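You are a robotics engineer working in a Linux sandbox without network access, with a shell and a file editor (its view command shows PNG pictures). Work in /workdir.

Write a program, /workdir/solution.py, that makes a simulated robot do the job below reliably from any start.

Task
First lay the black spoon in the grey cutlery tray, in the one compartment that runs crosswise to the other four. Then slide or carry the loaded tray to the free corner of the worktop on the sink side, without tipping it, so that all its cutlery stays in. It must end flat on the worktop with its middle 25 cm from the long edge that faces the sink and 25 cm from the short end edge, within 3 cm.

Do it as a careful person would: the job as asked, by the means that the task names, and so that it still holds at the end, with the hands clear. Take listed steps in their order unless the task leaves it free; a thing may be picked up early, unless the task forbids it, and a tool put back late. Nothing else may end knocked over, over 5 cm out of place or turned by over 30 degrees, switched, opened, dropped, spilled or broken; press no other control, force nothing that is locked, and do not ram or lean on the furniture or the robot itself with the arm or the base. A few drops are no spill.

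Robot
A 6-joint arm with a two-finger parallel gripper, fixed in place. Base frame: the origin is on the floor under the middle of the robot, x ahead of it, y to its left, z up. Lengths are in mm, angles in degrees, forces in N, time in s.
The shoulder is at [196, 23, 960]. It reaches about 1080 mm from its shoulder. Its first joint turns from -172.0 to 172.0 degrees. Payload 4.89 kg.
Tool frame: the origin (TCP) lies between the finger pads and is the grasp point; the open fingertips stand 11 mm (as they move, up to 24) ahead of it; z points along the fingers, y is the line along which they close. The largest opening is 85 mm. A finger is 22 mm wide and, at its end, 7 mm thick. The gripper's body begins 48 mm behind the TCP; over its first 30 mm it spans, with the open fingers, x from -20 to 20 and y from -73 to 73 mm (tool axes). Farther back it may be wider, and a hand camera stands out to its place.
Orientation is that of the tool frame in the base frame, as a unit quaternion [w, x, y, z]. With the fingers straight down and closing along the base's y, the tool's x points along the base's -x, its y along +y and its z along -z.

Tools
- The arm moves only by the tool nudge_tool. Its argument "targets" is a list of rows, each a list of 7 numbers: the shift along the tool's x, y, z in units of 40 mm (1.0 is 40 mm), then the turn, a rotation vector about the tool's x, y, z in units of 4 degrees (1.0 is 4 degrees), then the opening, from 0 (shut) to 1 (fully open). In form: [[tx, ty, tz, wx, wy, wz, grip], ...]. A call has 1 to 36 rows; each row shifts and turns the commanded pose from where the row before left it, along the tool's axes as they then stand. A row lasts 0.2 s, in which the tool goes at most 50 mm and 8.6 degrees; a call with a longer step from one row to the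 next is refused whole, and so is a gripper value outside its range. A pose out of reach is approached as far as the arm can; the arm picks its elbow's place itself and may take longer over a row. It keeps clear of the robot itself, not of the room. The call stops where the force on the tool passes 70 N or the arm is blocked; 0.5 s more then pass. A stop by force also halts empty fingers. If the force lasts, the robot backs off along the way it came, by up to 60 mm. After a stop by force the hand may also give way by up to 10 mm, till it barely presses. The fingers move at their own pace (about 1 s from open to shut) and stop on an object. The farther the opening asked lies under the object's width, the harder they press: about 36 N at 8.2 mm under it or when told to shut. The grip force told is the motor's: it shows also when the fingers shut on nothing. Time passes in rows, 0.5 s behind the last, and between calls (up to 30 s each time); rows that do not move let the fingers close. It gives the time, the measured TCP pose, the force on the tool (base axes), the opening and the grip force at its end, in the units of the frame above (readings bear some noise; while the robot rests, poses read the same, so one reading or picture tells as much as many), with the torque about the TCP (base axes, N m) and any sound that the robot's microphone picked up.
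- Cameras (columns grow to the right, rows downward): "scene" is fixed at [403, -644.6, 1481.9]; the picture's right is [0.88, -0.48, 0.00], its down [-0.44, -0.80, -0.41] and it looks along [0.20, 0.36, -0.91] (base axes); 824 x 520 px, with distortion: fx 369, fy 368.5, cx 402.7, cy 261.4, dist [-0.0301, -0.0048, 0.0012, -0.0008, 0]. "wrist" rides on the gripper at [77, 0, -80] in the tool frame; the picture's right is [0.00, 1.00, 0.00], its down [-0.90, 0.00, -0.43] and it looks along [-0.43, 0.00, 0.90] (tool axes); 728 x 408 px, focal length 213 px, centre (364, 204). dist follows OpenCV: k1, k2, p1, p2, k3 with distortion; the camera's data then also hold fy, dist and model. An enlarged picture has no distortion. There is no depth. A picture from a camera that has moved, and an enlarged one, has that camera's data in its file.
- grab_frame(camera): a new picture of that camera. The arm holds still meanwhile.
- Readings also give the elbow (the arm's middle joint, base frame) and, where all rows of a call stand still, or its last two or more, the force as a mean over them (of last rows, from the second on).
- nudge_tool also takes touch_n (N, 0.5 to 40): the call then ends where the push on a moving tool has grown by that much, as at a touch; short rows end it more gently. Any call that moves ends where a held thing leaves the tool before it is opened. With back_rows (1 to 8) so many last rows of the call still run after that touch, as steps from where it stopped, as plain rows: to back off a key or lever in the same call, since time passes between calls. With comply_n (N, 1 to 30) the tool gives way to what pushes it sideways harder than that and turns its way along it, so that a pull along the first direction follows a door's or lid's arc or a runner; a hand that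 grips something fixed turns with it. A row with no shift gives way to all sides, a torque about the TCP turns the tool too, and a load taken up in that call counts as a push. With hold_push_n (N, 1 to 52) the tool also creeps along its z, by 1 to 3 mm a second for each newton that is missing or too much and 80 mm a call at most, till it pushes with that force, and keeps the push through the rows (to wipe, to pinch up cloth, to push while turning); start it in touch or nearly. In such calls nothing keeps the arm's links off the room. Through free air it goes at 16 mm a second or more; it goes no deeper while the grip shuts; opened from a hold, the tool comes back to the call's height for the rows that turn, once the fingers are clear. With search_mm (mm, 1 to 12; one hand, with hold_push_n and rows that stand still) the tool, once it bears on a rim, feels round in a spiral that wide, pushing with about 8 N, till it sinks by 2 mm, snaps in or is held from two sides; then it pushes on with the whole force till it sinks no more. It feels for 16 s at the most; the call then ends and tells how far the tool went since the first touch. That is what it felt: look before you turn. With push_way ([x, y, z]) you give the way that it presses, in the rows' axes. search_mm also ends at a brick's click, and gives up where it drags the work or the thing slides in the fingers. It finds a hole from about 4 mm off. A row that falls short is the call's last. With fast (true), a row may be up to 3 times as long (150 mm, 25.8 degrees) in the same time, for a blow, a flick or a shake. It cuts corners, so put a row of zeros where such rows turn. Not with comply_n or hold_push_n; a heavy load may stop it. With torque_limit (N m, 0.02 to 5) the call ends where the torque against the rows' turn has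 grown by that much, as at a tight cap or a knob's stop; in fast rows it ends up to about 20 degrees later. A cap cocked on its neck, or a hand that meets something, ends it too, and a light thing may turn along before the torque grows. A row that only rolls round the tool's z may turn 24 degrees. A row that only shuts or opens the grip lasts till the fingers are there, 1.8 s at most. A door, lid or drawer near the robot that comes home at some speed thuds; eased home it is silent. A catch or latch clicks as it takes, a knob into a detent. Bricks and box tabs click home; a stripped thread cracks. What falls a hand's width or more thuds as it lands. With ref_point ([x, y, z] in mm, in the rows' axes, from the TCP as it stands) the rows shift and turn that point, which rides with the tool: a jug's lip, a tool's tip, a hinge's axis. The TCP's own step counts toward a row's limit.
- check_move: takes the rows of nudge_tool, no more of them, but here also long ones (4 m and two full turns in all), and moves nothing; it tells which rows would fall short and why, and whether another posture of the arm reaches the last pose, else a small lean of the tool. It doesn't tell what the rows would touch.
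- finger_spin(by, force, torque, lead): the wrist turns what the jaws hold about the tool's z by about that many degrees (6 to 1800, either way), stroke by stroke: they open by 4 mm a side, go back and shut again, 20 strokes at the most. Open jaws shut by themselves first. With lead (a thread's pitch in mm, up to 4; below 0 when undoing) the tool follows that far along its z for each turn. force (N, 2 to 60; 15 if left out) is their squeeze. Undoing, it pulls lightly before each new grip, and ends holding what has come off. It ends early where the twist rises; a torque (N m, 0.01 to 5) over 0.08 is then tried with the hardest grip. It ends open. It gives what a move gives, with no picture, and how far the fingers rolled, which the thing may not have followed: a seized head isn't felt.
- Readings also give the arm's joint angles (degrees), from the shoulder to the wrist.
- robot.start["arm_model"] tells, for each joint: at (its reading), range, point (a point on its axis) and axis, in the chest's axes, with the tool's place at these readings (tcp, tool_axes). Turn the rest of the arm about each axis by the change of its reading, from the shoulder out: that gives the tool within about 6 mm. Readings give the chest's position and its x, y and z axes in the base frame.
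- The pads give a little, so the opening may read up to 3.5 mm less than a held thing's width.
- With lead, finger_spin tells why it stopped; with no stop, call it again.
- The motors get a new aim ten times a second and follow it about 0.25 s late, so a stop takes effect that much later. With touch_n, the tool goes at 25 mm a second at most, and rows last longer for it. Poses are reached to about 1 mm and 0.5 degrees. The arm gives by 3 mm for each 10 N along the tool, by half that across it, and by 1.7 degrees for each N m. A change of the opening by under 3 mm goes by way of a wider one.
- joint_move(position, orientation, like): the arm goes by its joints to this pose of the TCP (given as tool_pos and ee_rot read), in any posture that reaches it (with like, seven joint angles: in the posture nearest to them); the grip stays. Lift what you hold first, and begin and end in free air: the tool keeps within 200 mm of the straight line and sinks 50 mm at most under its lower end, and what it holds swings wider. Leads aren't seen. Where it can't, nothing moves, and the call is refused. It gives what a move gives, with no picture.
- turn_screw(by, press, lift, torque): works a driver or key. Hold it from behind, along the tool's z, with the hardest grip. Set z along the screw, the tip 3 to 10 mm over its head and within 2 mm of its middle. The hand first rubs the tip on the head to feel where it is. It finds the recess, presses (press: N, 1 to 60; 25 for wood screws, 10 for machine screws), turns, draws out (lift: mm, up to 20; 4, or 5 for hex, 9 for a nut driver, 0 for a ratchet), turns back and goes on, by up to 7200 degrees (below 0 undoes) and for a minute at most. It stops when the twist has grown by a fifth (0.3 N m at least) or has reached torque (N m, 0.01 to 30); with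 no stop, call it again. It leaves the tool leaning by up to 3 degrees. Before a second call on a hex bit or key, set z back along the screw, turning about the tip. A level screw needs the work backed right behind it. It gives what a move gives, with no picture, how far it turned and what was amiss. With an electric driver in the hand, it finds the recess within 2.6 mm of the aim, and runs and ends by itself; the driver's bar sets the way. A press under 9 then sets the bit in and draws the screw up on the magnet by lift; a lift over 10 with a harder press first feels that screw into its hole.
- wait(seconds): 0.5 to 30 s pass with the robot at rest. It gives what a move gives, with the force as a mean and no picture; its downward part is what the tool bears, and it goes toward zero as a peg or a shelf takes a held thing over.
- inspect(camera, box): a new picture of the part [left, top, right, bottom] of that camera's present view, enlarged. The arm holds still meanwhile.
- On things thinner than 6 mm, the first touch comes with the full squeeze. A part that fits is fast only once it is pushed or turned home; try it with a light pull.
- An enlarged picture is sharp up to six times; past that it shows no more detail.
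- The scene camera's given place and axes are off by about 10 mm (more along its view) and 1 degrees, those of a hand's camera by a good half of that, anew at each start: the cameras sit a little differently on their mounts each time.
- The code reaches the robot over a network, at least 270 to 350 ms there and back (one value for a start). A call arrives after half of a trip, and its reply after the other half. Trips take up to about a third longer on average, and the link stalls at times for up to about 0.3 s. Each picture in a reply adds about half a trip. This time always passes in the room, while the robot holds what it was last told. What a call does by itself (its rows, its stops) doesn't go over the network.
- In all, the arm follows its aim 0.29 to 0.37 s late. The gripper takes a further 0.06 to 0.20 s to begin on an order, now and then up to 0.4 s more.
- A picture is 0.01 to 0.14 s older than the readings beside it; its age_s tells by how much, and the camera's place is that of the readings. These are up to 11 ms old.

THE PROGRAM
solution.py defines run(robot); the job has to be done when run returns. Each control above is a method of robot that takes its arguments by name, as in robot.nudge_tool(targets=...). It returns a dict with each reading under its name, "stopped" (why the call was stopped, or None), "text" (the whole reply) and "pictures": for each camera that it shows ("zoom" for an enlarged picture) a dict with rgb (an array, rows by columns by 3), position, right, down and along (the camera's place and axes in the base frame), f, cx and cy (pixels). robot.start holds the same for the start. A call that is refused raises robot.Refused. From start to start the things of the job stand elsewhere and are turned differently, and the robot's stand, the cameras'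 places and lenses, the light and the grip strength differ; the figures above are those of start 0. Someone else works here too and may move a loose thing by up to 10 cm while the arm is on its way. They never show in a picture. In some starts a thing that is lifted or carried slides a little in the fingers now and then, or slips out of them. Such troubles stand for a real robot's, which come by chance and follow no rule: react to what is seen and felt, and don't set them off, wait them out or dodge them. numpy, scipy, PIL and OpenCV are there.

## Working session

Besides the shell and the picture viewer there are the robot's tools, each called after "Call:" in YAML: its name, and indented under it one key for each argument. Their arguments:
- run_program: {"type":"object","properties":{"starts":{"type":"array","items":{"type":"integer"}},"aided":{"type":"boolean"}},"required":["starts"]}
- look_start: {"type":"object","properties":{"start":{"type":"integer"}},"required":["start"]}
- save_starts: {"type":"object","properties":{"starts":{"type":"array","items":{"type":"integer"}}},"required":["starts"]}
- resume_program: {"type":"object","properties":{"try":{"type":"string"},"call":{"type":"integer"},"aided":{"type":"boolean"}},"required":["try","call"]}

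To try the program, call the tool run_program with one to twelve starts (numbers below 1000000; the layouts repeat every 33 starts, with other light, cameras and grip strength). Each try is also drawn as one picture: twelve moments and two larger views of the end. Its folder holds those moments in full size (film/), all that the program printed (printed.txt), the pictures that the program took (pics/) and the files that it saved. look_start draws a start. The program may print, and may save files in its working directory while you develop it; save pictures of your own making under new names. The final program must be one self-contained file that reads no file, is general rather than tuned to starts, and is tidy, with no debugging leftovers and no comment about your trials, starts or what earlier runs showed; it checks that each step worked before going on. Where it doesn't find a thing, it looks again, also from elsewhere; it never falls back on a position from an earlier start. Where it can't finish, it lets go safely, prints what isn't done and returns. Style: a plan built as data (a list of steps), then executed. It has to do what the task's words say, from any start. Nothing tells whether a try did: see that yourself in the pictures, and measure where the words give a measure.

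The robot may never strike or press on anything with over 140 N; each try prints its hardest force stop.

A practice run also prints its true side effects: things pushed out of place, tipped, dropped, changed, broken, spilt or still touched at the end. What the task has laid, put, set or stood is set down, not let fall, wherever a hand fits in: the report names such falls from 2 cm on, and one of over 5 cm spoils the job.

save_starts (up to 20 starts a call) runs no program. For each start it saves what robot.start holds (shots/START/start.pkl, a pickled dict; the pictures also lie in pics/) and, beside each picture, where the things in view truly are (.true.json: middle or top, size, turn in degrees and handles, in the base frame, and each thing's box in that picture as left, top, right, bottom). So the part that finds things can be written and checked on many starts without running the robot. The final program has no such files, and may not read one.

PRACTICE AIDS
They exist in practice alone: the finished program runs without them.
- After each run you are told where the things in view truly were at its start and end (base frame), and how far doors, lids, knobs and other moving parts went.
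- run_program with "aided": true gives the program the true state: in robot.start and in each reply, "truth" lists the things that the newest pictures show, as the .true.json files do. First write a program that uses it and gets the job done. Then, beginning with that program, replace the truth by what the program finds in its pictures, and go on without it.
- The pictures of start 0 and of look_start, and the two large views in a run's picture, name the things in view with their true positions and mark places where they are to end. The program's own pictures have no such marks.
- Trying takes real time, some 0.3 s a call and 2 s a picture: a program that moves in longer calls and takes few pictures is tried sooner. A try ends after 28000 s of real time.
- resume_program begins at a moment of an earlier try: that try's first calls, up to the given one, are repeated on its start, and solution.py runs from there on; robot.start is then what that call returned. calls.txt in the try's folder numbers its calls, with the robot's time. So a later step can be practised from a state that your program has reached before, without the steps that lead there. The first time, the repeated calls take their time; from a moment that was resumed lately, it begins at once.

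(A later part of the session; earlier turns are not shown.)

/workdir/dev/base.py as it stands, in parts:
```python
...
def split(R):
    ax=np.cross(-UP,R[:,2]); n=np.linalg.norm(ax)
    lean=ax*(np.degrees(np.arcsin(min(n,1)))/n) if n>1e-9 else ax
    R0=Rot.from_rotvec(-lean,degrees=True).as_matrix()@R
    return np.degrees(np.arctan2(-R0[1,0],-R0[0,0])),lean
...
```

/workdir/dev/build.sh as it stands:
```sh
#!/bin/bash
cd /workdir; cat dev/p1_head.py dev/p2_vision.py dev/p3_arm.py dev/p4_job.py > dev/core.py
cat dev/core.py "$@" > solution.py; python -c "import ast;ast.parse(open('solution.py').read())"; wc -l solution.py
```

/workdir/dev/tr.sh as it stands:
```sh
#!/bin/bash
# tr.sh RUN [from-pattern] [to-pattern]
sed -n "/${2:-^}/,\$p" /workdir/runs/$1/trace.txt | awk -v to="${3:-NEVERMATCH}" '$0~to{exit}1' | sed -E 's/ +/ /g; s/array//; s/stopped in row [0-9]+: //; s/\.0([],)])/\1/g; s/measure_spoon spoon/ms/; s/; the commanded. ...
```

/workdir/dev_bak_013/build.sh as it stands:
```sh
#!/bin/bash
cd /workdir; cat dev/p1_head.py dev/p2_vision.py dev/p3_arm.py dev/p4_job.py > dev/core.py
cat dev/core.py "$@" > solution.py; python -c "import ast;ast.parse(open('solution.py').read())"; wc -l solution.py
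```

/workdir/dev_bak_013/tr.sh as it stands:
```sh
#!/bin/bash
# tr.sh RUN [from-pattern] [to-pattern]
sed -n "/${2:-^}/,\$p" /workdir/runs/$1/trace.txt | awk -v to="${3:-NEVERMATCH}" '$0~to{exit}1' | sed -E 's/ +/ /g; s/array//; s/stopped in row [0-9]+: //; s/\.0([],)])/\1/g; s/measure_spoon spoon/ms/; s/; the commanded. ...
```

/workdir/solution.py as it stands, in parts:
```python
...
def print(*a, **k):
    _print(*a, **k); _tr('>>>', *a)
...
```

```bash
cd /workdir; dev/tr.sh 034_start2114 'find the spoon' 'look at the tray again' | grep -vE "^(measure the tray|choose a grip|find the spoon)|sight|locate tray"
```

```text
 #13 ms ('spoon0', ([ 0.6, 0.2, -0.4, -0.9, 0. ]), 0.95, 0.9, 0)
 Grasp [5, 8, 30, 0, 0, 0]
grip the spoon t 92.6
 #14 confirm spoon0 [ 0.8 0.1 -0.4 -0.5 0. ] 22 1.0 shift 0.2 
 move [ 639.2 -583.5 946.1] err [ 0. -0.9 0.3] F [0.7, -0.8, 0.7] w 30.1 t 117.9 
 #15 confirm spoon0 [ 89.8 3.1 -0.4 -10.5 0. ] 14 0.0 shift 0.0 
>>> Could not grip the spoon: the spoon does not show where it was
 #19 ms ('spoon0', ([ 1. , -0.2, -0.4, -0.8, 0. ]), 0.95, 0.84, 0)
 Grasp [5, 1, 30, 0, 0, 0]
grip the spoon t 137.2
 #20 confirm spoon0 [ 0.5 -0.1 -0.4 -0.4 0. ] 20 1.0 shift 0.5 
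 move [ 549. -586.3 939.1] err [-0.9 0.2 -0. ] F [-0.3, -0.3, 0] w 30.1 t 158.0 
 #21 confirm spoon0 [ 1. -0.2 -0.4 -0.5 0. ] 14 1.0 shift 0.5 
 width 6.4
carry the spoon to the tray t 160.9
 move [ 522.6 -483.2 1019.7] err [ 10.4 -40.7 -5.4] F [-0.2, 0.2, 0.4] w 0.0 t 166.3 the held thing left t
>>> Could not carry the spoon to the tray: the held thing left the tool
 #25 ms ('spoon0', ([ 0.7, 0. , -0.4, -0.5, 0. ]), 0.9, 1.05, 0)
 Grasp [-10, 4, 20, 0, 0, 0]
grip the spoon t 185.3
 #26 confirm spoon0 [ 1. -0.1 -0.4 -0.3 0. ] 18 1.0 shift 0.3 
 move [ 524.2 -582.3 942.1] err [-0.6 0.4 0.9] F [0.8, -0.2, 0.8] w 20.0 t 210.9 
 #27 confirm spoon0 [ 1.1 -0.3 -0.4 -0.3 0. ] 12 1.0 shift 0.2 
 width 6.3
carry the spoon to the tray t 213.6
 move [ 507.6 -483. 1019.7] err [ 2.6 -16.5 -1.6] F [0.5, 0, 0.7] w 0.2 t 219.1 the held thing left t
>>> Could not carry the spoon to the tray: the held thing left the tool
 #31 ms ('spoon0', ([-1.5, -0.8, -0.4, 0.2, 0. ]), 0.95, 0.76, 0)
 Grasp [20, 1, 20, 0, 0, 0]
grip the spoon t 235.2
 #32 confirm spoon0 [-1.4 -0.9 -0.4 -0. 0. ] 24 1.0 shift 0.1 
 move [ 526.3 -530.5 939.1] err [-0.4 1.2 -0.2] F [-0.1, 0.1, 1.2] w 20.0 t 258.0 
 #33 confirm spoon0 [-1.3 -1.1 -0.4 -0.3 0. ] 14 1.0 shift 0.2 
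 width 5.5
carry the spoon to the tray t 260.6
 move [ 537.6 -483.1 1019.7] err [ 1. -0.1 -1.1] F [0.3, -0.2, 0] w 0.3 t 266.1 the held thing left th
>>> Could not carry the spoon to the tray: the held thing left the tool
 #37 ms ('spoon0', ([-1.7, 0.5, -0.4, -0.3, 0. ]), 0.97, 0.74, 0)
 Grasp [5, 8, 30, 0, 0, 0]
grip the spoon t 282.2
 #38 confirm spoon0 [-1.6 0.1 -0.4 -0.5 0. ] 22 1.0 shift 0.4 
 move [ 513.3 -505.8 946.1] err [-0.3 0.3 -0. ] F [0.6, -0.1, 0.7] w 29.9 t 307.5 
 #39 confirm spoon0 [-1.6 0.2 -0.4 -0.5 0. ] 14 1.0 shift 0.0 
 width 6.6
carry the spoon to the tray t 310.6
 move [ 513. -505.5 1016.2] err [-0.7 -1. 0.5] F [0.3, 0, 1] w 0.0 t 313.0 the held thing left th
>>> Could not carry the spoon to the tray: the held thing left the tool
 #43 ms ('spoon0', ([-1.2, 0.5, -0.4, 0.1, 0. ]), 0.97, 0.75, 0)
 Grasp [5, 1, 30, 0, 0, 0]
grip the spoon t 329.8
 #44 confirm spoon0 [-1.2 0.4 -0.4 -0. 0. ] 20 1.0 shift 0.2 
 move [ 503.7 -507.6 939.1] err [-0.1 -0.1 1.6] F [0.6, 0.3, 0.2] w 30.1 t 354.6 
 #45 confirm spoon0 [-1.2 0.5 -0.4 -0.1 0. ] 14 1.0 shift 0.1 
 width 6.6
carry the spoon to the tray t 357.5
 #46 confirm tray [-0.4 0.5 0.1 -0. ] 25 1.0 shift 0.6 
lay the spoon in the compartment t 364.0
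 move [ 522.6 -393.5 949.7] err [-0.6 -1.2 0.2] F [0.3, 0.5, -0.9] w 2.4 t 369.8 
see the spoon in the compartment t 374.0
 #50 ms ('spoon0', ([-0.4, 1.4, -0.4, 1.1, 11. ]), 0.85, 1.13, 4)
```

View /workdir/runs/034_start2114/film.png

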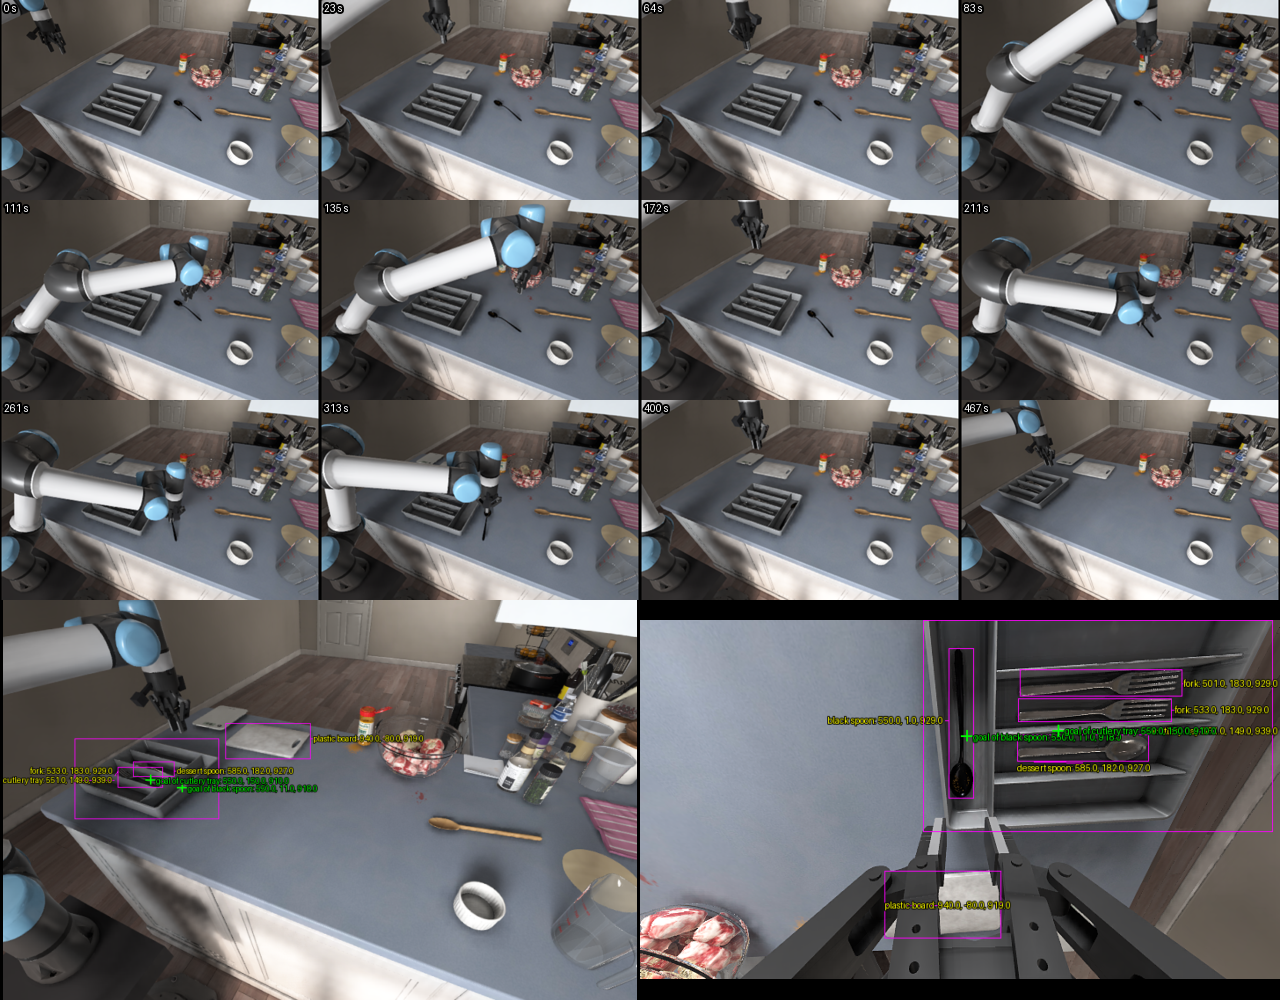

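```bash
cd /workdir; dev/build.sh; awk 'length>100' solution.py; grep -nE "truth|open\(|debug|start [0-9]|TODO|_tr\(" solution.py; python -m pyflakes solution.py 2>&1 | head; python - <<'E'
import ast,re
s=open('solution.py').read(); t=ast.parse(s)
names=set()
for n in ast.walk(t):
    if isinstance(n,(ast.FunctionDef,ast.ClassDef)): names.add(n.name)
    if isinstance(n,ast.Name) and isinstance(n.ctx,ast.Store): names.add(n.id)
    if isinstance(n,ast.alias): names.add(n.asname or n.name)
print([n for n in names if len(re.findall(r'\b'+re.escape(n)+r'\b',s))<2])
E
sed -n '/^class Outline/,/^def tray_outline/p;/^class Edges/,/^class Fit/p;/^def straight_guesses/,/^def dark_blobs/p' solution.py; md5sum solution.py; cp solution.py dev/clean_035.py
```

```text
1017 solution.py
python3.13: No module named pyflakes
['run']
class Outline:
    """Short pieces of edge on a thing; across each, the layer falls along the normal."""
    layer: str
    points: np.ndarray
    normals: np.ndarray
    groups: np.ndarray  # each group of pieces has to match by itself
    piece: float
    least_fall: float
    far_side_only: bool  # a piece shows only where its normal points away from the camera
    step_worth: float  # of a piece on any step in brightness, since sunlight can reverse an edge


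def straight_edges(layer, lines, piece=30.0):
    """An outline of lines (axis of the normal, its sign, place, from, to, height)."""
    points, normals = [], []
    for axis, sign, place, start, end, height in lines:
        count = round((end - start) / piece)
        for along in start + (np.arange(count) + 0.5) * (end - start) / count:
            points.append([along, place, height] if axis else [place, along, height])
            normals.append(sign * np.eye(3)[axis])
    normals = np.array(normals)
    return Outline(layer, np.array(points), normals, normals[:, 0] != 0.0, piece, 0.04, True, 0.8)


def tray_outline():
class Edges:
    """The pieces of an outline that are in sight in one view, and the edges found near them."""
    points: np.ndarray
    groups: np.ndarray
    pixels: np.ndarray
    normals: np.ndarray  # in the picture
    scale: np.ndarray  # pixels per mm across the edge
    found: np.ndarray
    least_worth: np.ndarray  # what a piece counts for even if no edge of its own is found

    def misfit(self, view, pose):
        return np.sum((view.project(pose.world(self.points)) - self.pixels) * self.normals, axis=1)

    def match(self, view, pose):
        """The share of pieces that lie on an edge, in the worst group."""
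        hit = self.found & (np.abs(self.misfit(view, pose)) < np.maximum(1.6, 2.8 * self.scale))
        worth = np.maximum(hit, self.least_worth)
        groups = [worth[self.groups == group] for group in np.unique(self.groups)]
        return min((group.mean() for group in groups if len(group) >= 4), default=0.0)

    def gaps(self, view, pose):
        """How far each piece lies from its edge, in mm and 3 at the most."""
        return np.where(self.found, np.minimum(np.abs(self.misfit(view, pose)) / self.scale, 3), 3)


def find_edges(view, outline, pose, reach):
    """Look for each piece's edge, up to `reach` either way from where the pose puts it."""
    points, normals = pose.world(outline.points), outline.normals @ pose.axes.T
    tangents = np.cross(pose.axes[:, 2], normals)
    offsets = np.arange(-reach - 2.0, reach + 2.1, 0.5)
    along = np.linspace(-0.45, 0.45, 13) * outline.piece
    patches = (points[:, None, None] + normals[:, None, None] * offsets[:, None, None]
               + tangents[:, None, None] * along[:, None])
    fall, dimming = (-2.0 * gaussian_filter1d(view.sample(layer, patches).mean(axis=2), 1.2,
                                              axis=1, order=1, mode="nearest")
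                     for layer in (outline.layer, "light"))

    pixels = view.project(points)
    across = unit(view.project(points + tangents) - pixels + 1e-9) @ [[0.0, 1.0], [-1.0, 0.0]]
    scale = np.abs(np.sum((view.project(points + normals) - pixels) * across, axis=1))
    seen = np.isfinite(fall).all(axis=1) & (scale > 0.22)
    if outline.far_side_only:
        seen &= np.sum((points - view.camera.origin) * normals, axis=1) > 0.0

    stepped = np.abs(dimming[seen][:, np.abs(offsets) <= 2.0]).max(axis=1) / scale[seen] > 0.055
    fall = fall[seen]
    peak = np.argmax((fall * np.exp(-0.5 * (offsets / reach) ** 2))[:, 1:-1], axis=1) + 1
    before, top, after = (fall[np.arange(len(peak)), peak + k] for k in (-1, 0, 1))
    curve = np.minimum(before - 2.0 * top + after, -1e-6)
    offset = offsets[peak] + 0.5 * np.clip(0.5 * (before - after) / curve, -1.0, 1.0)
    return Edges(outline.points[seen], outline.groups[seen],
                 view.project(points[seen] + normals[seen] * offset[:, None]),
                 across[seen], scale[seen], top / scale[seen] > outline.least_fall,
                 outline.step_worth * stepped)


@dataclass(frozen=True)
class Fit:
def straight_guesses(view, outline, height, yaws):
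    """The level poses at that height where an outline of straight edges shows best."""
    cell, radius, margin = 4.0, 560.0, 110
    size = int(2 * radius / cell) + 1
    ticks = np.arange(size) - size // 2
    guesses = []
    for yaw in yaws:
        grid = view.plan_grid(height + outline.points[:, 2].mean(), yaw, cell, radius)
        plans = [view.sample(layer, grid) for layer in (outline.layer, "light")]
        falls = {}
        for axis in (0, 1):
            away = np.expand_dims(np.sign(ticks), 1 - axis).astype(np.float32)
            slopes = [np.nan_to_num(-np.gradient(plan, axis=axis) * away) for plan in plans]
            fall, dimming = (cv2.blur(np.tanh(slope / 0.08), (11, 1) if axis == 0 else (1, 11))
                             for slope in slopes)
            fall = np.maximum(fall, 0.6 * np.abs(dimming))
            fall = cv2.dilate(fall, np.ones((2, 1) if axis == 0 else (1, 2)))
            for sign in (-1, 1):
                falls[axis, sign] = np.pad(fall * (away == sign), margin)
        score = np.zeros((size, size), np.float32)
        for point, normal in zip(outline.points, outline.normals):
            axis = int(abs(normal[1]))
            i, j = np.round(point[:2] / cell).astype(int) + margin
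            score += falls[axis, int(normal[axis])][i:i + size, j:j + size]
        guesses += [(score[peak], Pose.level([*grid[peak][:2], height], yaw))
                    for peak in strongest_peaks(score, 5, 5)]
    return [pose for _, pose in sorted(guesses, key=lambda guess: -guess[0])[:14]]


def locate(view, outline, height, yaws, height_slack, expected):
    """Fit an outline of straight edges: where it is expected, or else wherever it shows best."""
    slack = [30.0, 30.0, height_slack, 5.0, 0.0]
    fits = [fit([view], outline, expected.flat_at(height), slack)] if expected else []
    if not (fits and fits[0].good(17, 0.95)):
        fits += [fit([view], outline, guess, slack)
                 for guess in straight_guesses(view, outline, height, yaws)]
    return max(fits, key=lambda found: found.score, default=Fit(outline, expected))


def dark_blobs(view, height):
fd5e4c7c050a5902bb6fdf05ed82b260  solution.py
```

Call:
run_program:
  starts: [135,136,137,138,139,140,141,142,143,144,145,146]

```text
start 135: the program ran to its end; ended at 292 s after 100 calls; force stops 0; side effects: none; picture: runs/035_start135/film.png
truly, at the start (base frame, mm): black spoon middle [506.0, -703.0, 925.0], turned 48.0 degrees; tray top [579.0, -515.0, 918.0], turned 180.0 degrees; cutlery tray middle [579.0, -377.0, 939.0], turned 180.0 degrees; peninsula worktop top [815.0, -470.0, 914.0], turned 180.0 degrees; fork middle [529.0, -344.0, 929.0], turned 90.0 degrees; fork middle [561.0, -344.0, 929.0], turned 90.0 degrees; dessert spoon middle [613.0, -344.0, 927.0], turned 90.0 degrees
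truly, at the end (base frame, mm): black spoon middle [640.0, -89.0, 929.0], turned 0.0 degrees; tray top [645.0, -88.0, 918.0], turned -180.0 degrees; cutlery tray middle [645.0, 50.0, 939.0], turned -180.0 degrees; peninsula worktop top [815.0, -470.0, 914.0], turned 180.0 degrees; fork middle [627.0, 83.0, 929.0], turned 90.0 degrees; dessert spoon middle [679.0, 83.0, 927.0], turned 90.0 degrees; fork middle [595.0, 83.0, 929.0], turned 90.0 degrees; kitchen scale tare button middle [954.0, 31.0, 933.0], slid to -0.0 (shut 0.0, open 2.0); plastic board middle [1040.0, -180.0, 919.0], turned -88.0 degrees; kitchen scale middle [1040.0, 86.0, 923.0], turned -90.0 degrees
truly, parts that move: kitchen scale tare button slides from 0 (shut) to 2 (open) mm: -0 at the start, -0 to -0 on the way, -0 at the end
Could not carry the spoon to the tray: stopped in row 1: the held thing left the tool; the commanded pose is now the measured one
The tray's middle is 246 mm from the long edge and 248 mm from the end edge.
Done: the spoon lies in the crosswise compartment and the tray stands at the corner.

start 136: the program ran to its end; ended at 281 s after 94 calls; force stops 0; side effects: none; picture: runs/035_start136/film.png
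truly, at the start (base frame, mm): black spoon middle [686.0, -694.0, 925.0], turned -6.0 degrees; tray top [663.0, -395.0, 918.0], turned 180.0 degrees; cutlery tray middle [663.0, -257.0, 939.0], turned 180.0 degrees; peninsula worktop top [815.0, -420.0, 914.0], turned 180.0 degrees; fork middle [613.0, -224.0, 929.0], turned 90.0 degrees; fork middle [645.0, -224.0, 929.0], turned 90.0 degrees; dessert spoon middle [697.0, -224.0, 927.0], turned 90.0 degrees
truly, at the end (base frame, mm): black spoon middle [643.0, -37.0, 929.0], turned 2.0 degrees; tray top [646.0, -39.0, 918.0], turned 180.0 degrees; cutlery tray middle [646.0, 99.0, 939.0], turned 180.0 degrees; peninsula worktop top [815.0, -420.0, 914.0], turned 180.0 degrees; fork middle [628.0, 132.0, 929.0], turned 90.0 degrees; dessert spoon middle [680.0, 131.0, 927.0], turned 90.0 degrees; fork middle [596.0, 132.0, 929.0], turned 90.0 degrees; plastic board middle [1040.0, -130.0, 919.0], turned -88.0 degrees
truly, parts that move: curry jar flip lid turns from 0 (shut) to 170 (open) degrees: 152 at the start, 152 to 152 on the way, 152 at the end
Could not grip the spoon: the spoon does not show where it was
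The tray's middle is 246 mm from the long edge and 250 mm from the end edge.
Done: the spoon lies in the crosswise compartment and the tray stands at the corner.

start 137: the program ran to its end; ended at 353 s after 132 calls; force stops 0; side effects: none; picture: runs/035_start137/film.png
truly, at the start (base frame, mm): black spoon middle [408.0, -690.0, 925.0], turned 98.0 degrees; tray top [579.0, -411.0, 918.0], turned 180.0 degrees; cutlery tray middle [579.0, -273.0, 939.0], turned 180.0 degrees; fork middle [529.0, -240.0, 929.0], turned 90.0 degrees; fork middle [561.0, -240.0, 929.0], turned 90.0 degrees; dessert spoon middle [613.0, -240.0, 927.0], turned 90.0 degrees
truly, at the end (base frame, mm): black spoon middle [600.0, -41.0, 929.0], turned 180.0 degrees; tray top [600.0, -39.0, 918.0], turned 179.0 degrees; cutlery tray middle [602.0, 99.0, 939.0], turned 179.0 degrees; peninsula worktop top [765.0, -420.0, 914.0], turned 180.0 degrees; fork middle [585.0, 132.0, 929.0], turned 89.0 degrees; dessert spoon middle [636.0, 131.0, 927.0], turned 89.0 degrees; fork middle [553.0, 132.0, 929.0], turned 89.0 degrees; plastic board middle [990.0, -130.0, 919.0], turned -88.0 degrees
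truly, parts that move: kitchen scale tare button slides from 0 (shut) to 2 (open) mm: -0 at the start, -0 to -0 on the way, -0 at the end
Could not carry the spoon to the tray: stopped in row 9: the held thing left the tool; the commanded pose is now the measured one
Could not carry the spoon to the tray: stopped in row 1: the held thing left the tool; the commanded pose is now the measured one
Could not carry the spoon to the tray: stopped in row 7: the held thing left the tool; the commanded pose is now the measured one
The tray's middle is 251 mm from the long edge and 250 mm from the end edge.
Done: the spoon lies in the crosswise compartment and the tray stands at the corner.

start 138: the program ran to its end; ended at 433 s after 164 calls; force stops 0; side effects: none; picture: runs/035_start138/film.png
truly, at the start (base frame, mm): black spoon middle [513.0, -595.0, 925.0], turned 174.0 degrees; tray top [664.0, -362.0, 918.0], turned 180.0 degrees; cutlery tray middle [664.0, -224.0, 939.0], turned 180.0 degrees; peninsula worktop top [765.0, -370.0, 914.0], turned 180.0 degrees; fork middle [614.0, -191.0, 929.0], turned 90.0 degrees; fork middle [646.0, -191.0, 929.0], turned 90.0 degrees; dessert spoon middle [698.0, -191.0, 927.0], turned 90.0 degrees
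truly, at the end (base frame, mm): black spoon middle [597.0, 10.0, 929.0], turned 180.0 degrees; tray top [598.0, 10.0, 918.0], turned -180.0 degrees; cutlery tray middle [598.0, 148.0, 939.0], turned -180.0 degrees; peninsula worktop top [765.0, -370.0, 914.0], turned 180.0 degrees; dessert spoon middle [632.0, 181.0, 927.0], turned 90.0 degrees; fork middle [580.0, 181.0, 929.0], turned 90.0 degrees; fork middle [548.0, 181.0, 929.0], turned 90.0 degrees; plastic board middle [990.0, -80.0, 919.0], turned -88.0 degrees
truly, parts that move: curry jar flip lid turns from 0 (shut) to 170 (open) degrees: 152 at the start, 152 to 152 on the way, 152 at the end; curry jar inner flap turns from 0 (shut) to 110 (open) degrees: -0 at the start, -0 to -0 on the way, -0 at the end
Could not grip the spoon: the spoon does not show where it was
Could not carry the spoon to the tray: stopped in row 12: the held thing left the tool; the commanded pose is now the measured one
Could not carry the spoon to the tray: stopped in row 7: the held thing left the tool; the commanded pose is now the measured one
Could not carry the spoon to the tray: stopped in row 7: the held thing left the tool; the commanded pose is now the measured one
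Could not carry the spoon to the tray: stopped in row 7: the held thing left the tool; the commanded pose is now the measured one
The tray's middle is 247 mm from the long edge and 250 mm from the end edge.
Done: the spoon lies in the crosswise compartment and the tray stands at the corner.

start 139: the program ran to its end; ended at 256 s after 85 calls; force stops 0; side effects: none; picture: runs/035_start139/film.png
truly, at the start (base frame, mm): black spoon middle [495.0, -768.0, 925.0], turned 14.0 degrees; tray top [440.0, -612.0, 918.0], turned 180.0 degrees; cutlery tray middle [440.0, -474.0, 939.0], turned 180.0 degrees; peninsula worktop top [715.0, -420.0, 914.0], turned 180.0 degrees; fork middle [390.0, -441.0, 929.0], turned 90.0 degrees
truly, at the end (base frame, mm): black spoon middle [550.0, -35.0, 929.0], turned 1.0 degrees; tray top [550.0, -36.0, 918.0], turned 180.0 degrees; cutlery tray middle [550.0, 102.0, 939.0], turned 180.0 degrees; peninsula worktop top [715.0, -420.0, 914.0], turned 180.0 degrees; dessert spoon middle [585.0, 135.0, 927.0], turned 90.0 degrees; fork middle [532.0, 135.0, 929.0], turned 90.0 degrees; fork middle [500.0, 135.0, 929.0], turned 90.0 degrees; kitchen scale tare button middle [777.0, 115.0, 933.0], slid to -0.0 (shut 0.0, open 2.0); kitchen scale middle [863.0, 170.0, 923.0], turned -90.0 degrees; plastic board middle [940.0, -130.0, 919.0], turned -88.0 degrees
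truly, parts that move: kitchen scale tare button slides from 0 (shut) to 2 (open) mm: -0 at the start, -0 to -0 on the way, -0 at the end
The tray's middle is 251 mm from the long edge and 248 mm from the end edge.
Done: the spoon lies in the crosswise compartment and the tray stands at the corner.

start 140: the program ran to its end; ended at 228 s after 78 calls; force stops 0; side effects: none; picture: runs/035_start140/film.png
truly, at the start (base frame, mm): black spoon middle [541.0, -731.0, 925.0], turned 54.0 degrees; tray top [557.0, -402.0, 918.0], turned 180.0 degrees; cutlery tray middle [557.0, -264.0, 939.0], turned 180.0 degrees; peninsula worktop top [765.0, -420.0, 914.0], turned 180.0 degrees; fork middle [507.0, -231.0, 929.0], turned 90.0 degrees; fork middle [539.0, -231.0, 929.0], turned 90.0 degrees; dessert spoon middle [591.0, -231.0, 927.0], turned 90.0 degrees
truly, at the end (base frame, mm): black spoon middle [599.0, -42.0, 929.0], turned 1.0 degrees; tray top [601.0, -45.0, 918.0], turned 180.0 degrees; cutlery tray middle [602.0, 93.0, 939.0], turned 180.0 degrees; peninsula worktop top [765.0, -420.0, 914.0], turned 180.0 degrees; dessert spoon middle [637.0, 126.0, 927.0], turned 90.0 degrees; fork middle [584.0, 126.0, 929.0], turned 90.0 degrees; fork middle [552.0, 127.0, 929.0], turned 90.0 degrees; plastic board middle [990.0, -130.0, 919.0], turned -88.0 degrees
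truly, parts that move: kitchen scale tare button slides from 0 (shut) to 2 (open) mm: -0 at the start, -0 to -0 on the way, -0 at the end
The tray's middle is 253 mm from the long edge and 255 mm from the end edge.
Done: the spoon lies in the crosswise compartment and the tray stands at the corner.

start 141: the program ran to its end; ended at 211 s after 77 calls; force stops 0; side effects: none; picture: runs/035_start141/film.png
truly, at the start (base frame, mm): black spoon middle [546.0, -526.0, 925.0], turned -162.0 degrees; tray top [564.0, -338.0, 918.0], turned 180.0 degrees; cutlery tray middle [564.0, -200.0, 939.0], turned 180.0 degrees; peninsula worktop top [715.0, -370.0, 914.0], turned 180.0 degrees; fork middle [514.0, -167.0, 929.0], turned 90.0 degrees; fork middle [546.0, -167.0, 929.0], turned 90.0 degrees; dessert spoon middle [598.0, -167.0, 927.0], turned 90.0 degrees
truly, at the end (base frame, mm): black spoon middle [547.0, 13.0, 929.0], turned 180.0 degrees; tray top [550.0, 13.0, 918.0], turned 180.0 degrees; cutlery tray middle [551.0, 151.0, 939.0], turned 180.0 degrees; peninsula worktop top [715.0, -370.0, 914.0], turned 180.0 degrees; dessert spoon middle [586.0, 184.0, 927.0], turned 90.0 degrees; fork middle [533.0, 184.0, 929.0], turned 90.0 degrees; fork middle [501.0, 184.0, 929.0], turned 90.0 degrees; kitchen scale tare button middle [895.0, 165.0, 933.0], slid to -0.0 (shut 0.0, open 2.0); plastic board middle [940.0, -80.0, 919.0], turned -88.0 degrees
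truly, parts that move: curry jar flip lid turns from 0 (shut) to 170 (open) degrees: 152 at the start, 152 to 152 on the way, 152 at the end; kitchen scale tare button slides from 0 (shut) to 2 (open) mm: -0 at the start, -0 to -0 on the way, -0 at the end
The tray's middle is 252 mm from the long edge and 249 mm from the end edge.
Done: the spoon lies in the crosswise compartment and the tray stands at the corner.

start 142: the program ran to its end; ended at 300 s after 103 calls; force stops 0; side effects: none; picture: runs/035_start142/film.png
truly, at the start (base frame, mm): black spoon middle [650.0, -639.0, 925.0], turned -160.0 degrees; tray top [669.0, -515.0, 918.0], turned 180.0 degrees; cutlery tray middle [669.0, -377.0, 939.0], turned 180.0 degrees; peninsula worktop top [715.0, -470.0, 914.0], turned 180.0 degrees
truly, at the end (base frame, mm): black spoon middle [550.0, -89.0, 929.0], turned -178.0 degrees; tray top [553.0, -88.0, 918.0], turned -180.0 degrees; cutlery tray middle [553.0, 50.0, 939.0], turned -180.0 degrees; peninsula worktop top [715.0, -470.0, 914.0], turned 180.0 degrees; fork middle [534.0, 83.0, 929.0], turned 90.0 degrees; dessert spoon middle [586.0, 84.0, 927.0], turned 90.0 degrees; fork middle [502.0, 83.0, 929.0], turned 90.0 degrees; kitchen scale tare button middle [854.0, 103.0, 933.0], slid to -0.0 (shut 0.0, open 2.0); plastic board middle [940.0, -180.0, 919.0], turned -88.0 degrees
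truly, parts that move: kitchen scale tare button slides from 0 (shut) to 2 (open) mm: -0 at the start, -0 to -0 on the way, -0 at the end; curry jar inner flap turns from 0 (shut) to 110 (open) degrees: -0 at the start, -0 to -0 on the way, -0 at the end; curry jar flip lid turns from 0 (shut) to 170 (open) degrees: 152 at the start, 152 to 152 on the way, 152 at the end
Could not grip the spoon: the spoon does not show where it was
The tray's middle is 248 mm from the long edge and 248 mm from the end edge.
Done: the spoon lies in the crosswise compartment and the tray stands at the corner.

start 143: the program ran to its end; ended at 279 s after 97 calls; force stops 0; side effects: none; picture: runs/035_start143/film.png
truly, at the start (base frame, mm): black spoon middle [405.0, -763.0, 925.0], turned -92.0 degrees; tray top [613.0, -531.0, 918.0], turned 180.0 degrees; cutlery tray middle [613.0, -393.0, 939.0], turned 180.0 degrees; peninsula worktop top [765.0, -470.0, 914.0], turned 180.0 degrees; fork middle [595.0, -360.0, 929.0], turned 90.0 degrees
truly, at the end (base frame, mm): black spoon middle [597.0, -90.0, 929.0], turned -178.0 degrees; tray top [596.0, -87.0, 918.0], turned 180.0 degrees; cutlery tray middle [596.0, 51.0, 939.0], turned 180.0 degrees; peninsula worktop top [765.0, -470.0, 914.0], turned 180.0 degrees; dessert spoon middle [631.0, 84.0, 927.0], turned 90.0 degrees; fork middle [578.0, 84.0, 929.0], turned 90.0 degrees; fork middle [546.0, 84.0, 929.0], turned 90.0 degrees; kitchen scale tare button middle [829.0, 65.0, 933.0], slid to -0.0 (shut 0.0, open 2.0); kitchen scale middle [915.0, 120.0, 923.0], turned -90.0 degrees; plastic board middle [990.0, -180.0, 919.0], turned -88.0 degrees
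truly, parts that move: kitchen scale tare button slides from 0 (shut) to 2 (open) mm: -0 at the start, -0 to -0 on the way, -0 at the end
Could not grip the spoon: the spoon does not show where it was
The tray's middle is 246 mm from the long edge and 247 mm from the end edge.
Done: the spoon lies in the crosswise compartment and the tray stands at the corner.

start 144: the program ran to its end; ended at 219 s after 78 calls; force stops 0; side effects: none; picture: runs/035_start144/film.png
truly, at the start (base frame, mm): black spoon middle [547.0, -641.0, 925.0], turned -49.0 degrees; tray top [654.0, -360.0, 918.0], turned 180.0 degrees; cutlery tray middle [654.0, -222.0, 939.0], turned 180.0 degrees; peninsula worktop top [715.0, -420.0, 914.0], turned 180.0 degrees; fork middle [604.0, -189.0, 929.0], turned 90.0 degrees; fork middle [636.0, -189.0, 929.0], turned 90.0 degrees; dessert spoon middle [688.0, -189.0, 927.0], turned 90.0 degrees
truly, at the end (base frame, mm): black spoon middle [546.0, -42.0, 929.0], turned 0.0 degrees; tray top [548.0, -37.0, 918.0], turned -180.0 degrees; cutlery tray middle [548.0, 101.0, 939.0], turned -180.0 degrees; peninsula worktop top [715.0, -420.0, 914.0], turned 180.0 degrees; fork middle [530.0, 134.0, 929.0], turned 90.0 degrees; dessert spoon middle [582.0, 134.0, 927.0], turned 90.0 degrees; fork middle [498.0, 134.0, 929.0], turned 90.0 degrees; plastic board middle [940.0, -130.0, 919.0], turned -88.0 degrees
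truly, parts that move: curry jar inner flap turns from 0 (shut) to 110 (open) degrees: -0 at the start, -0 to -0 on the way, -0 at the end; curry jar flip lid turns from 0 (shut) to 170 (open) degrees: 152 at the start, 152 to 152 on the way, 152 at the end
The tray's middle is 248 mm from the long edge and 250 mm from the end edge.
Done: the spoon lies in the crosswise compartment and the tray stands at the corner.

start 145: the program ran to its end; ended at 267 s after 95 calls; force stops 0; side effects: none; picture: runs/035_start145/film.png
truly, at the start (base frame, mm): black spoon middle [480.0, -624.0, 925.0], turned 157.0 degrees; tray top [619.0, -462.0, 918.0], turned 180.0 degrees; cutlery tray middle [619.0, -324.0, 939.0], turned 180.0 degrees; peninsula worktop top [765.0, -370.0, 914.0], turned 180.0 degrees; fork middle [569.0, -291.0, 929.0], turned 90.0 degrees; fork middle [601.0, -291.0, 929.0], turned 90.0 degrees; dessert spoon middle [653.0, -291.0, 927.0], turned 90.0 degrees
truly, at the end (base frame, mm): black spoon middle [598.0, 14.0, 929.0], turned 180.0 degrees; tray top [597.0, 13.0, 918.0], turned 180.0 degrees; cutlery tray middle [598.0, 151.0, 939.0], turned 180.0 degrees; peninsula worktop top [765.0, -370.0, 914.0], turned 180.0 degrees; dessert spoon middle [632.0, 184.0, 927.0], turned 90.0 degrees; fork middle [580.0, 184.0, 929.0], turned 90.0 degrees; fork middle [548.0, 185.0, 929.0], turned 90.0 degrees; plastic board middle [990.0, -80.0, 919.0], turned -88.0 degrees
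truly, parts that move: kitchen scale tare button slides from 0 (shut) to 2 (open) mm: -0 at the start, -0 to -0 on the way, -0 at the end; curry jar flip lid turns from 0 (shut) to 170 (open) degrees: 152 at the start, 152 to 152 on the way, 152 at the end
Could not grip the spoon: the spoon does not show where it was
The tray's middle is 248 mm from the long edge and 248 mm from the end edge.
Done: the spoon lies in the crosswise compartment and the tray stands at the corner.

start 146: the program ran to its end; ended at 231 s after 80 calls; force stops 0; side effects: none; picture: runs/035_start146/film.png
truly, at the start (base frame, mm): black spoon middle [519.0, -617.0, 925.0], turned -71.0 degrees; tray top [654.0, -425.0, 918.0], turned 180.0 degrees; cutlery tray middle [654.0, -287.0, 939.0], turned 180.0 degrees; peninsula worktop top [715.0, -470.0, 914.0], turned 180.0 degrees
truly, at the end (base frame, mm): black spoon middle [545.0, -92.0, 929.0], turned 0.0 degrees; tray top [548.0, -89.0, 918.0], turned 179.0 degrees; cutlery tray middle [550.0, 49.0, 939.0], turned 179.0 degrees; peninsula worktop top [715.0, -470.0, 914.0], turned 180.0 degrees; fork middle [532.0, 82.0, 929.0], turned 89.0 degrees; dessert spoon middle [585.0, 81.0, 927.0], turned 89.0 degrees; fork middle [500.0, 82.0, 929.0], turned 89.0 degrees; kitchen scale tare button middle [854.0, 137.0, 933.0], slid to -0.0 (shut 0.0, open 2.0); plastic board middle [940.0, -180.0, 919.0], turned -88.0 degrees
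truly, parts that move: kitchen scale tare button slides from 0 (shut) to 2 (open) mm: -0 at the start, -0 to -0 on the way, -0 at the end; curry jar flip lid turns from 0 (shut) to 170 (open) degrees: 152 at the start, 152 to 152 on the way, 152 at the end; curry jar inner flap turns from 0 (shut) to 110 (open) degrees: -0 at the start, -0 to -0 on the way, -0 at the end
The tray's middle is 249 mm from the long edge and 249 mm from the end edge.
Done: the spoon lies in the crosswise compartment and the tray stands at the corner.
```

```bash
cd /workdir; cat > dev/ends.py <<'E'
import sys,glob,cv2,numpy as np
ims=[]
for r in sorted(glob.glob('runs/%s_*'%sys.argv[1])):
    im=cv2.imread(r+'/film.png')[620:980,640:1280]; im=cv2.resize(im,(512,288),interpolation=cv2.INTER_AREA)
    cv2.putText(im,r.split('start')[1],(8,28),cv2.FONT_HERSHEY_SIMPLEX,1,(0,0,255),2); ims.append(im)
while len(ims)%3: ims.append(np.zeros_like(ims[0]))
cv2.imwrite('dev/ends_%s.png'%sys.argv[1],np.vstack([np.hstack(ims[i:i+3]) for i in range(0,len(ims),3)]))
E
python dev/ends.py 035
```

```text
(no output)
```

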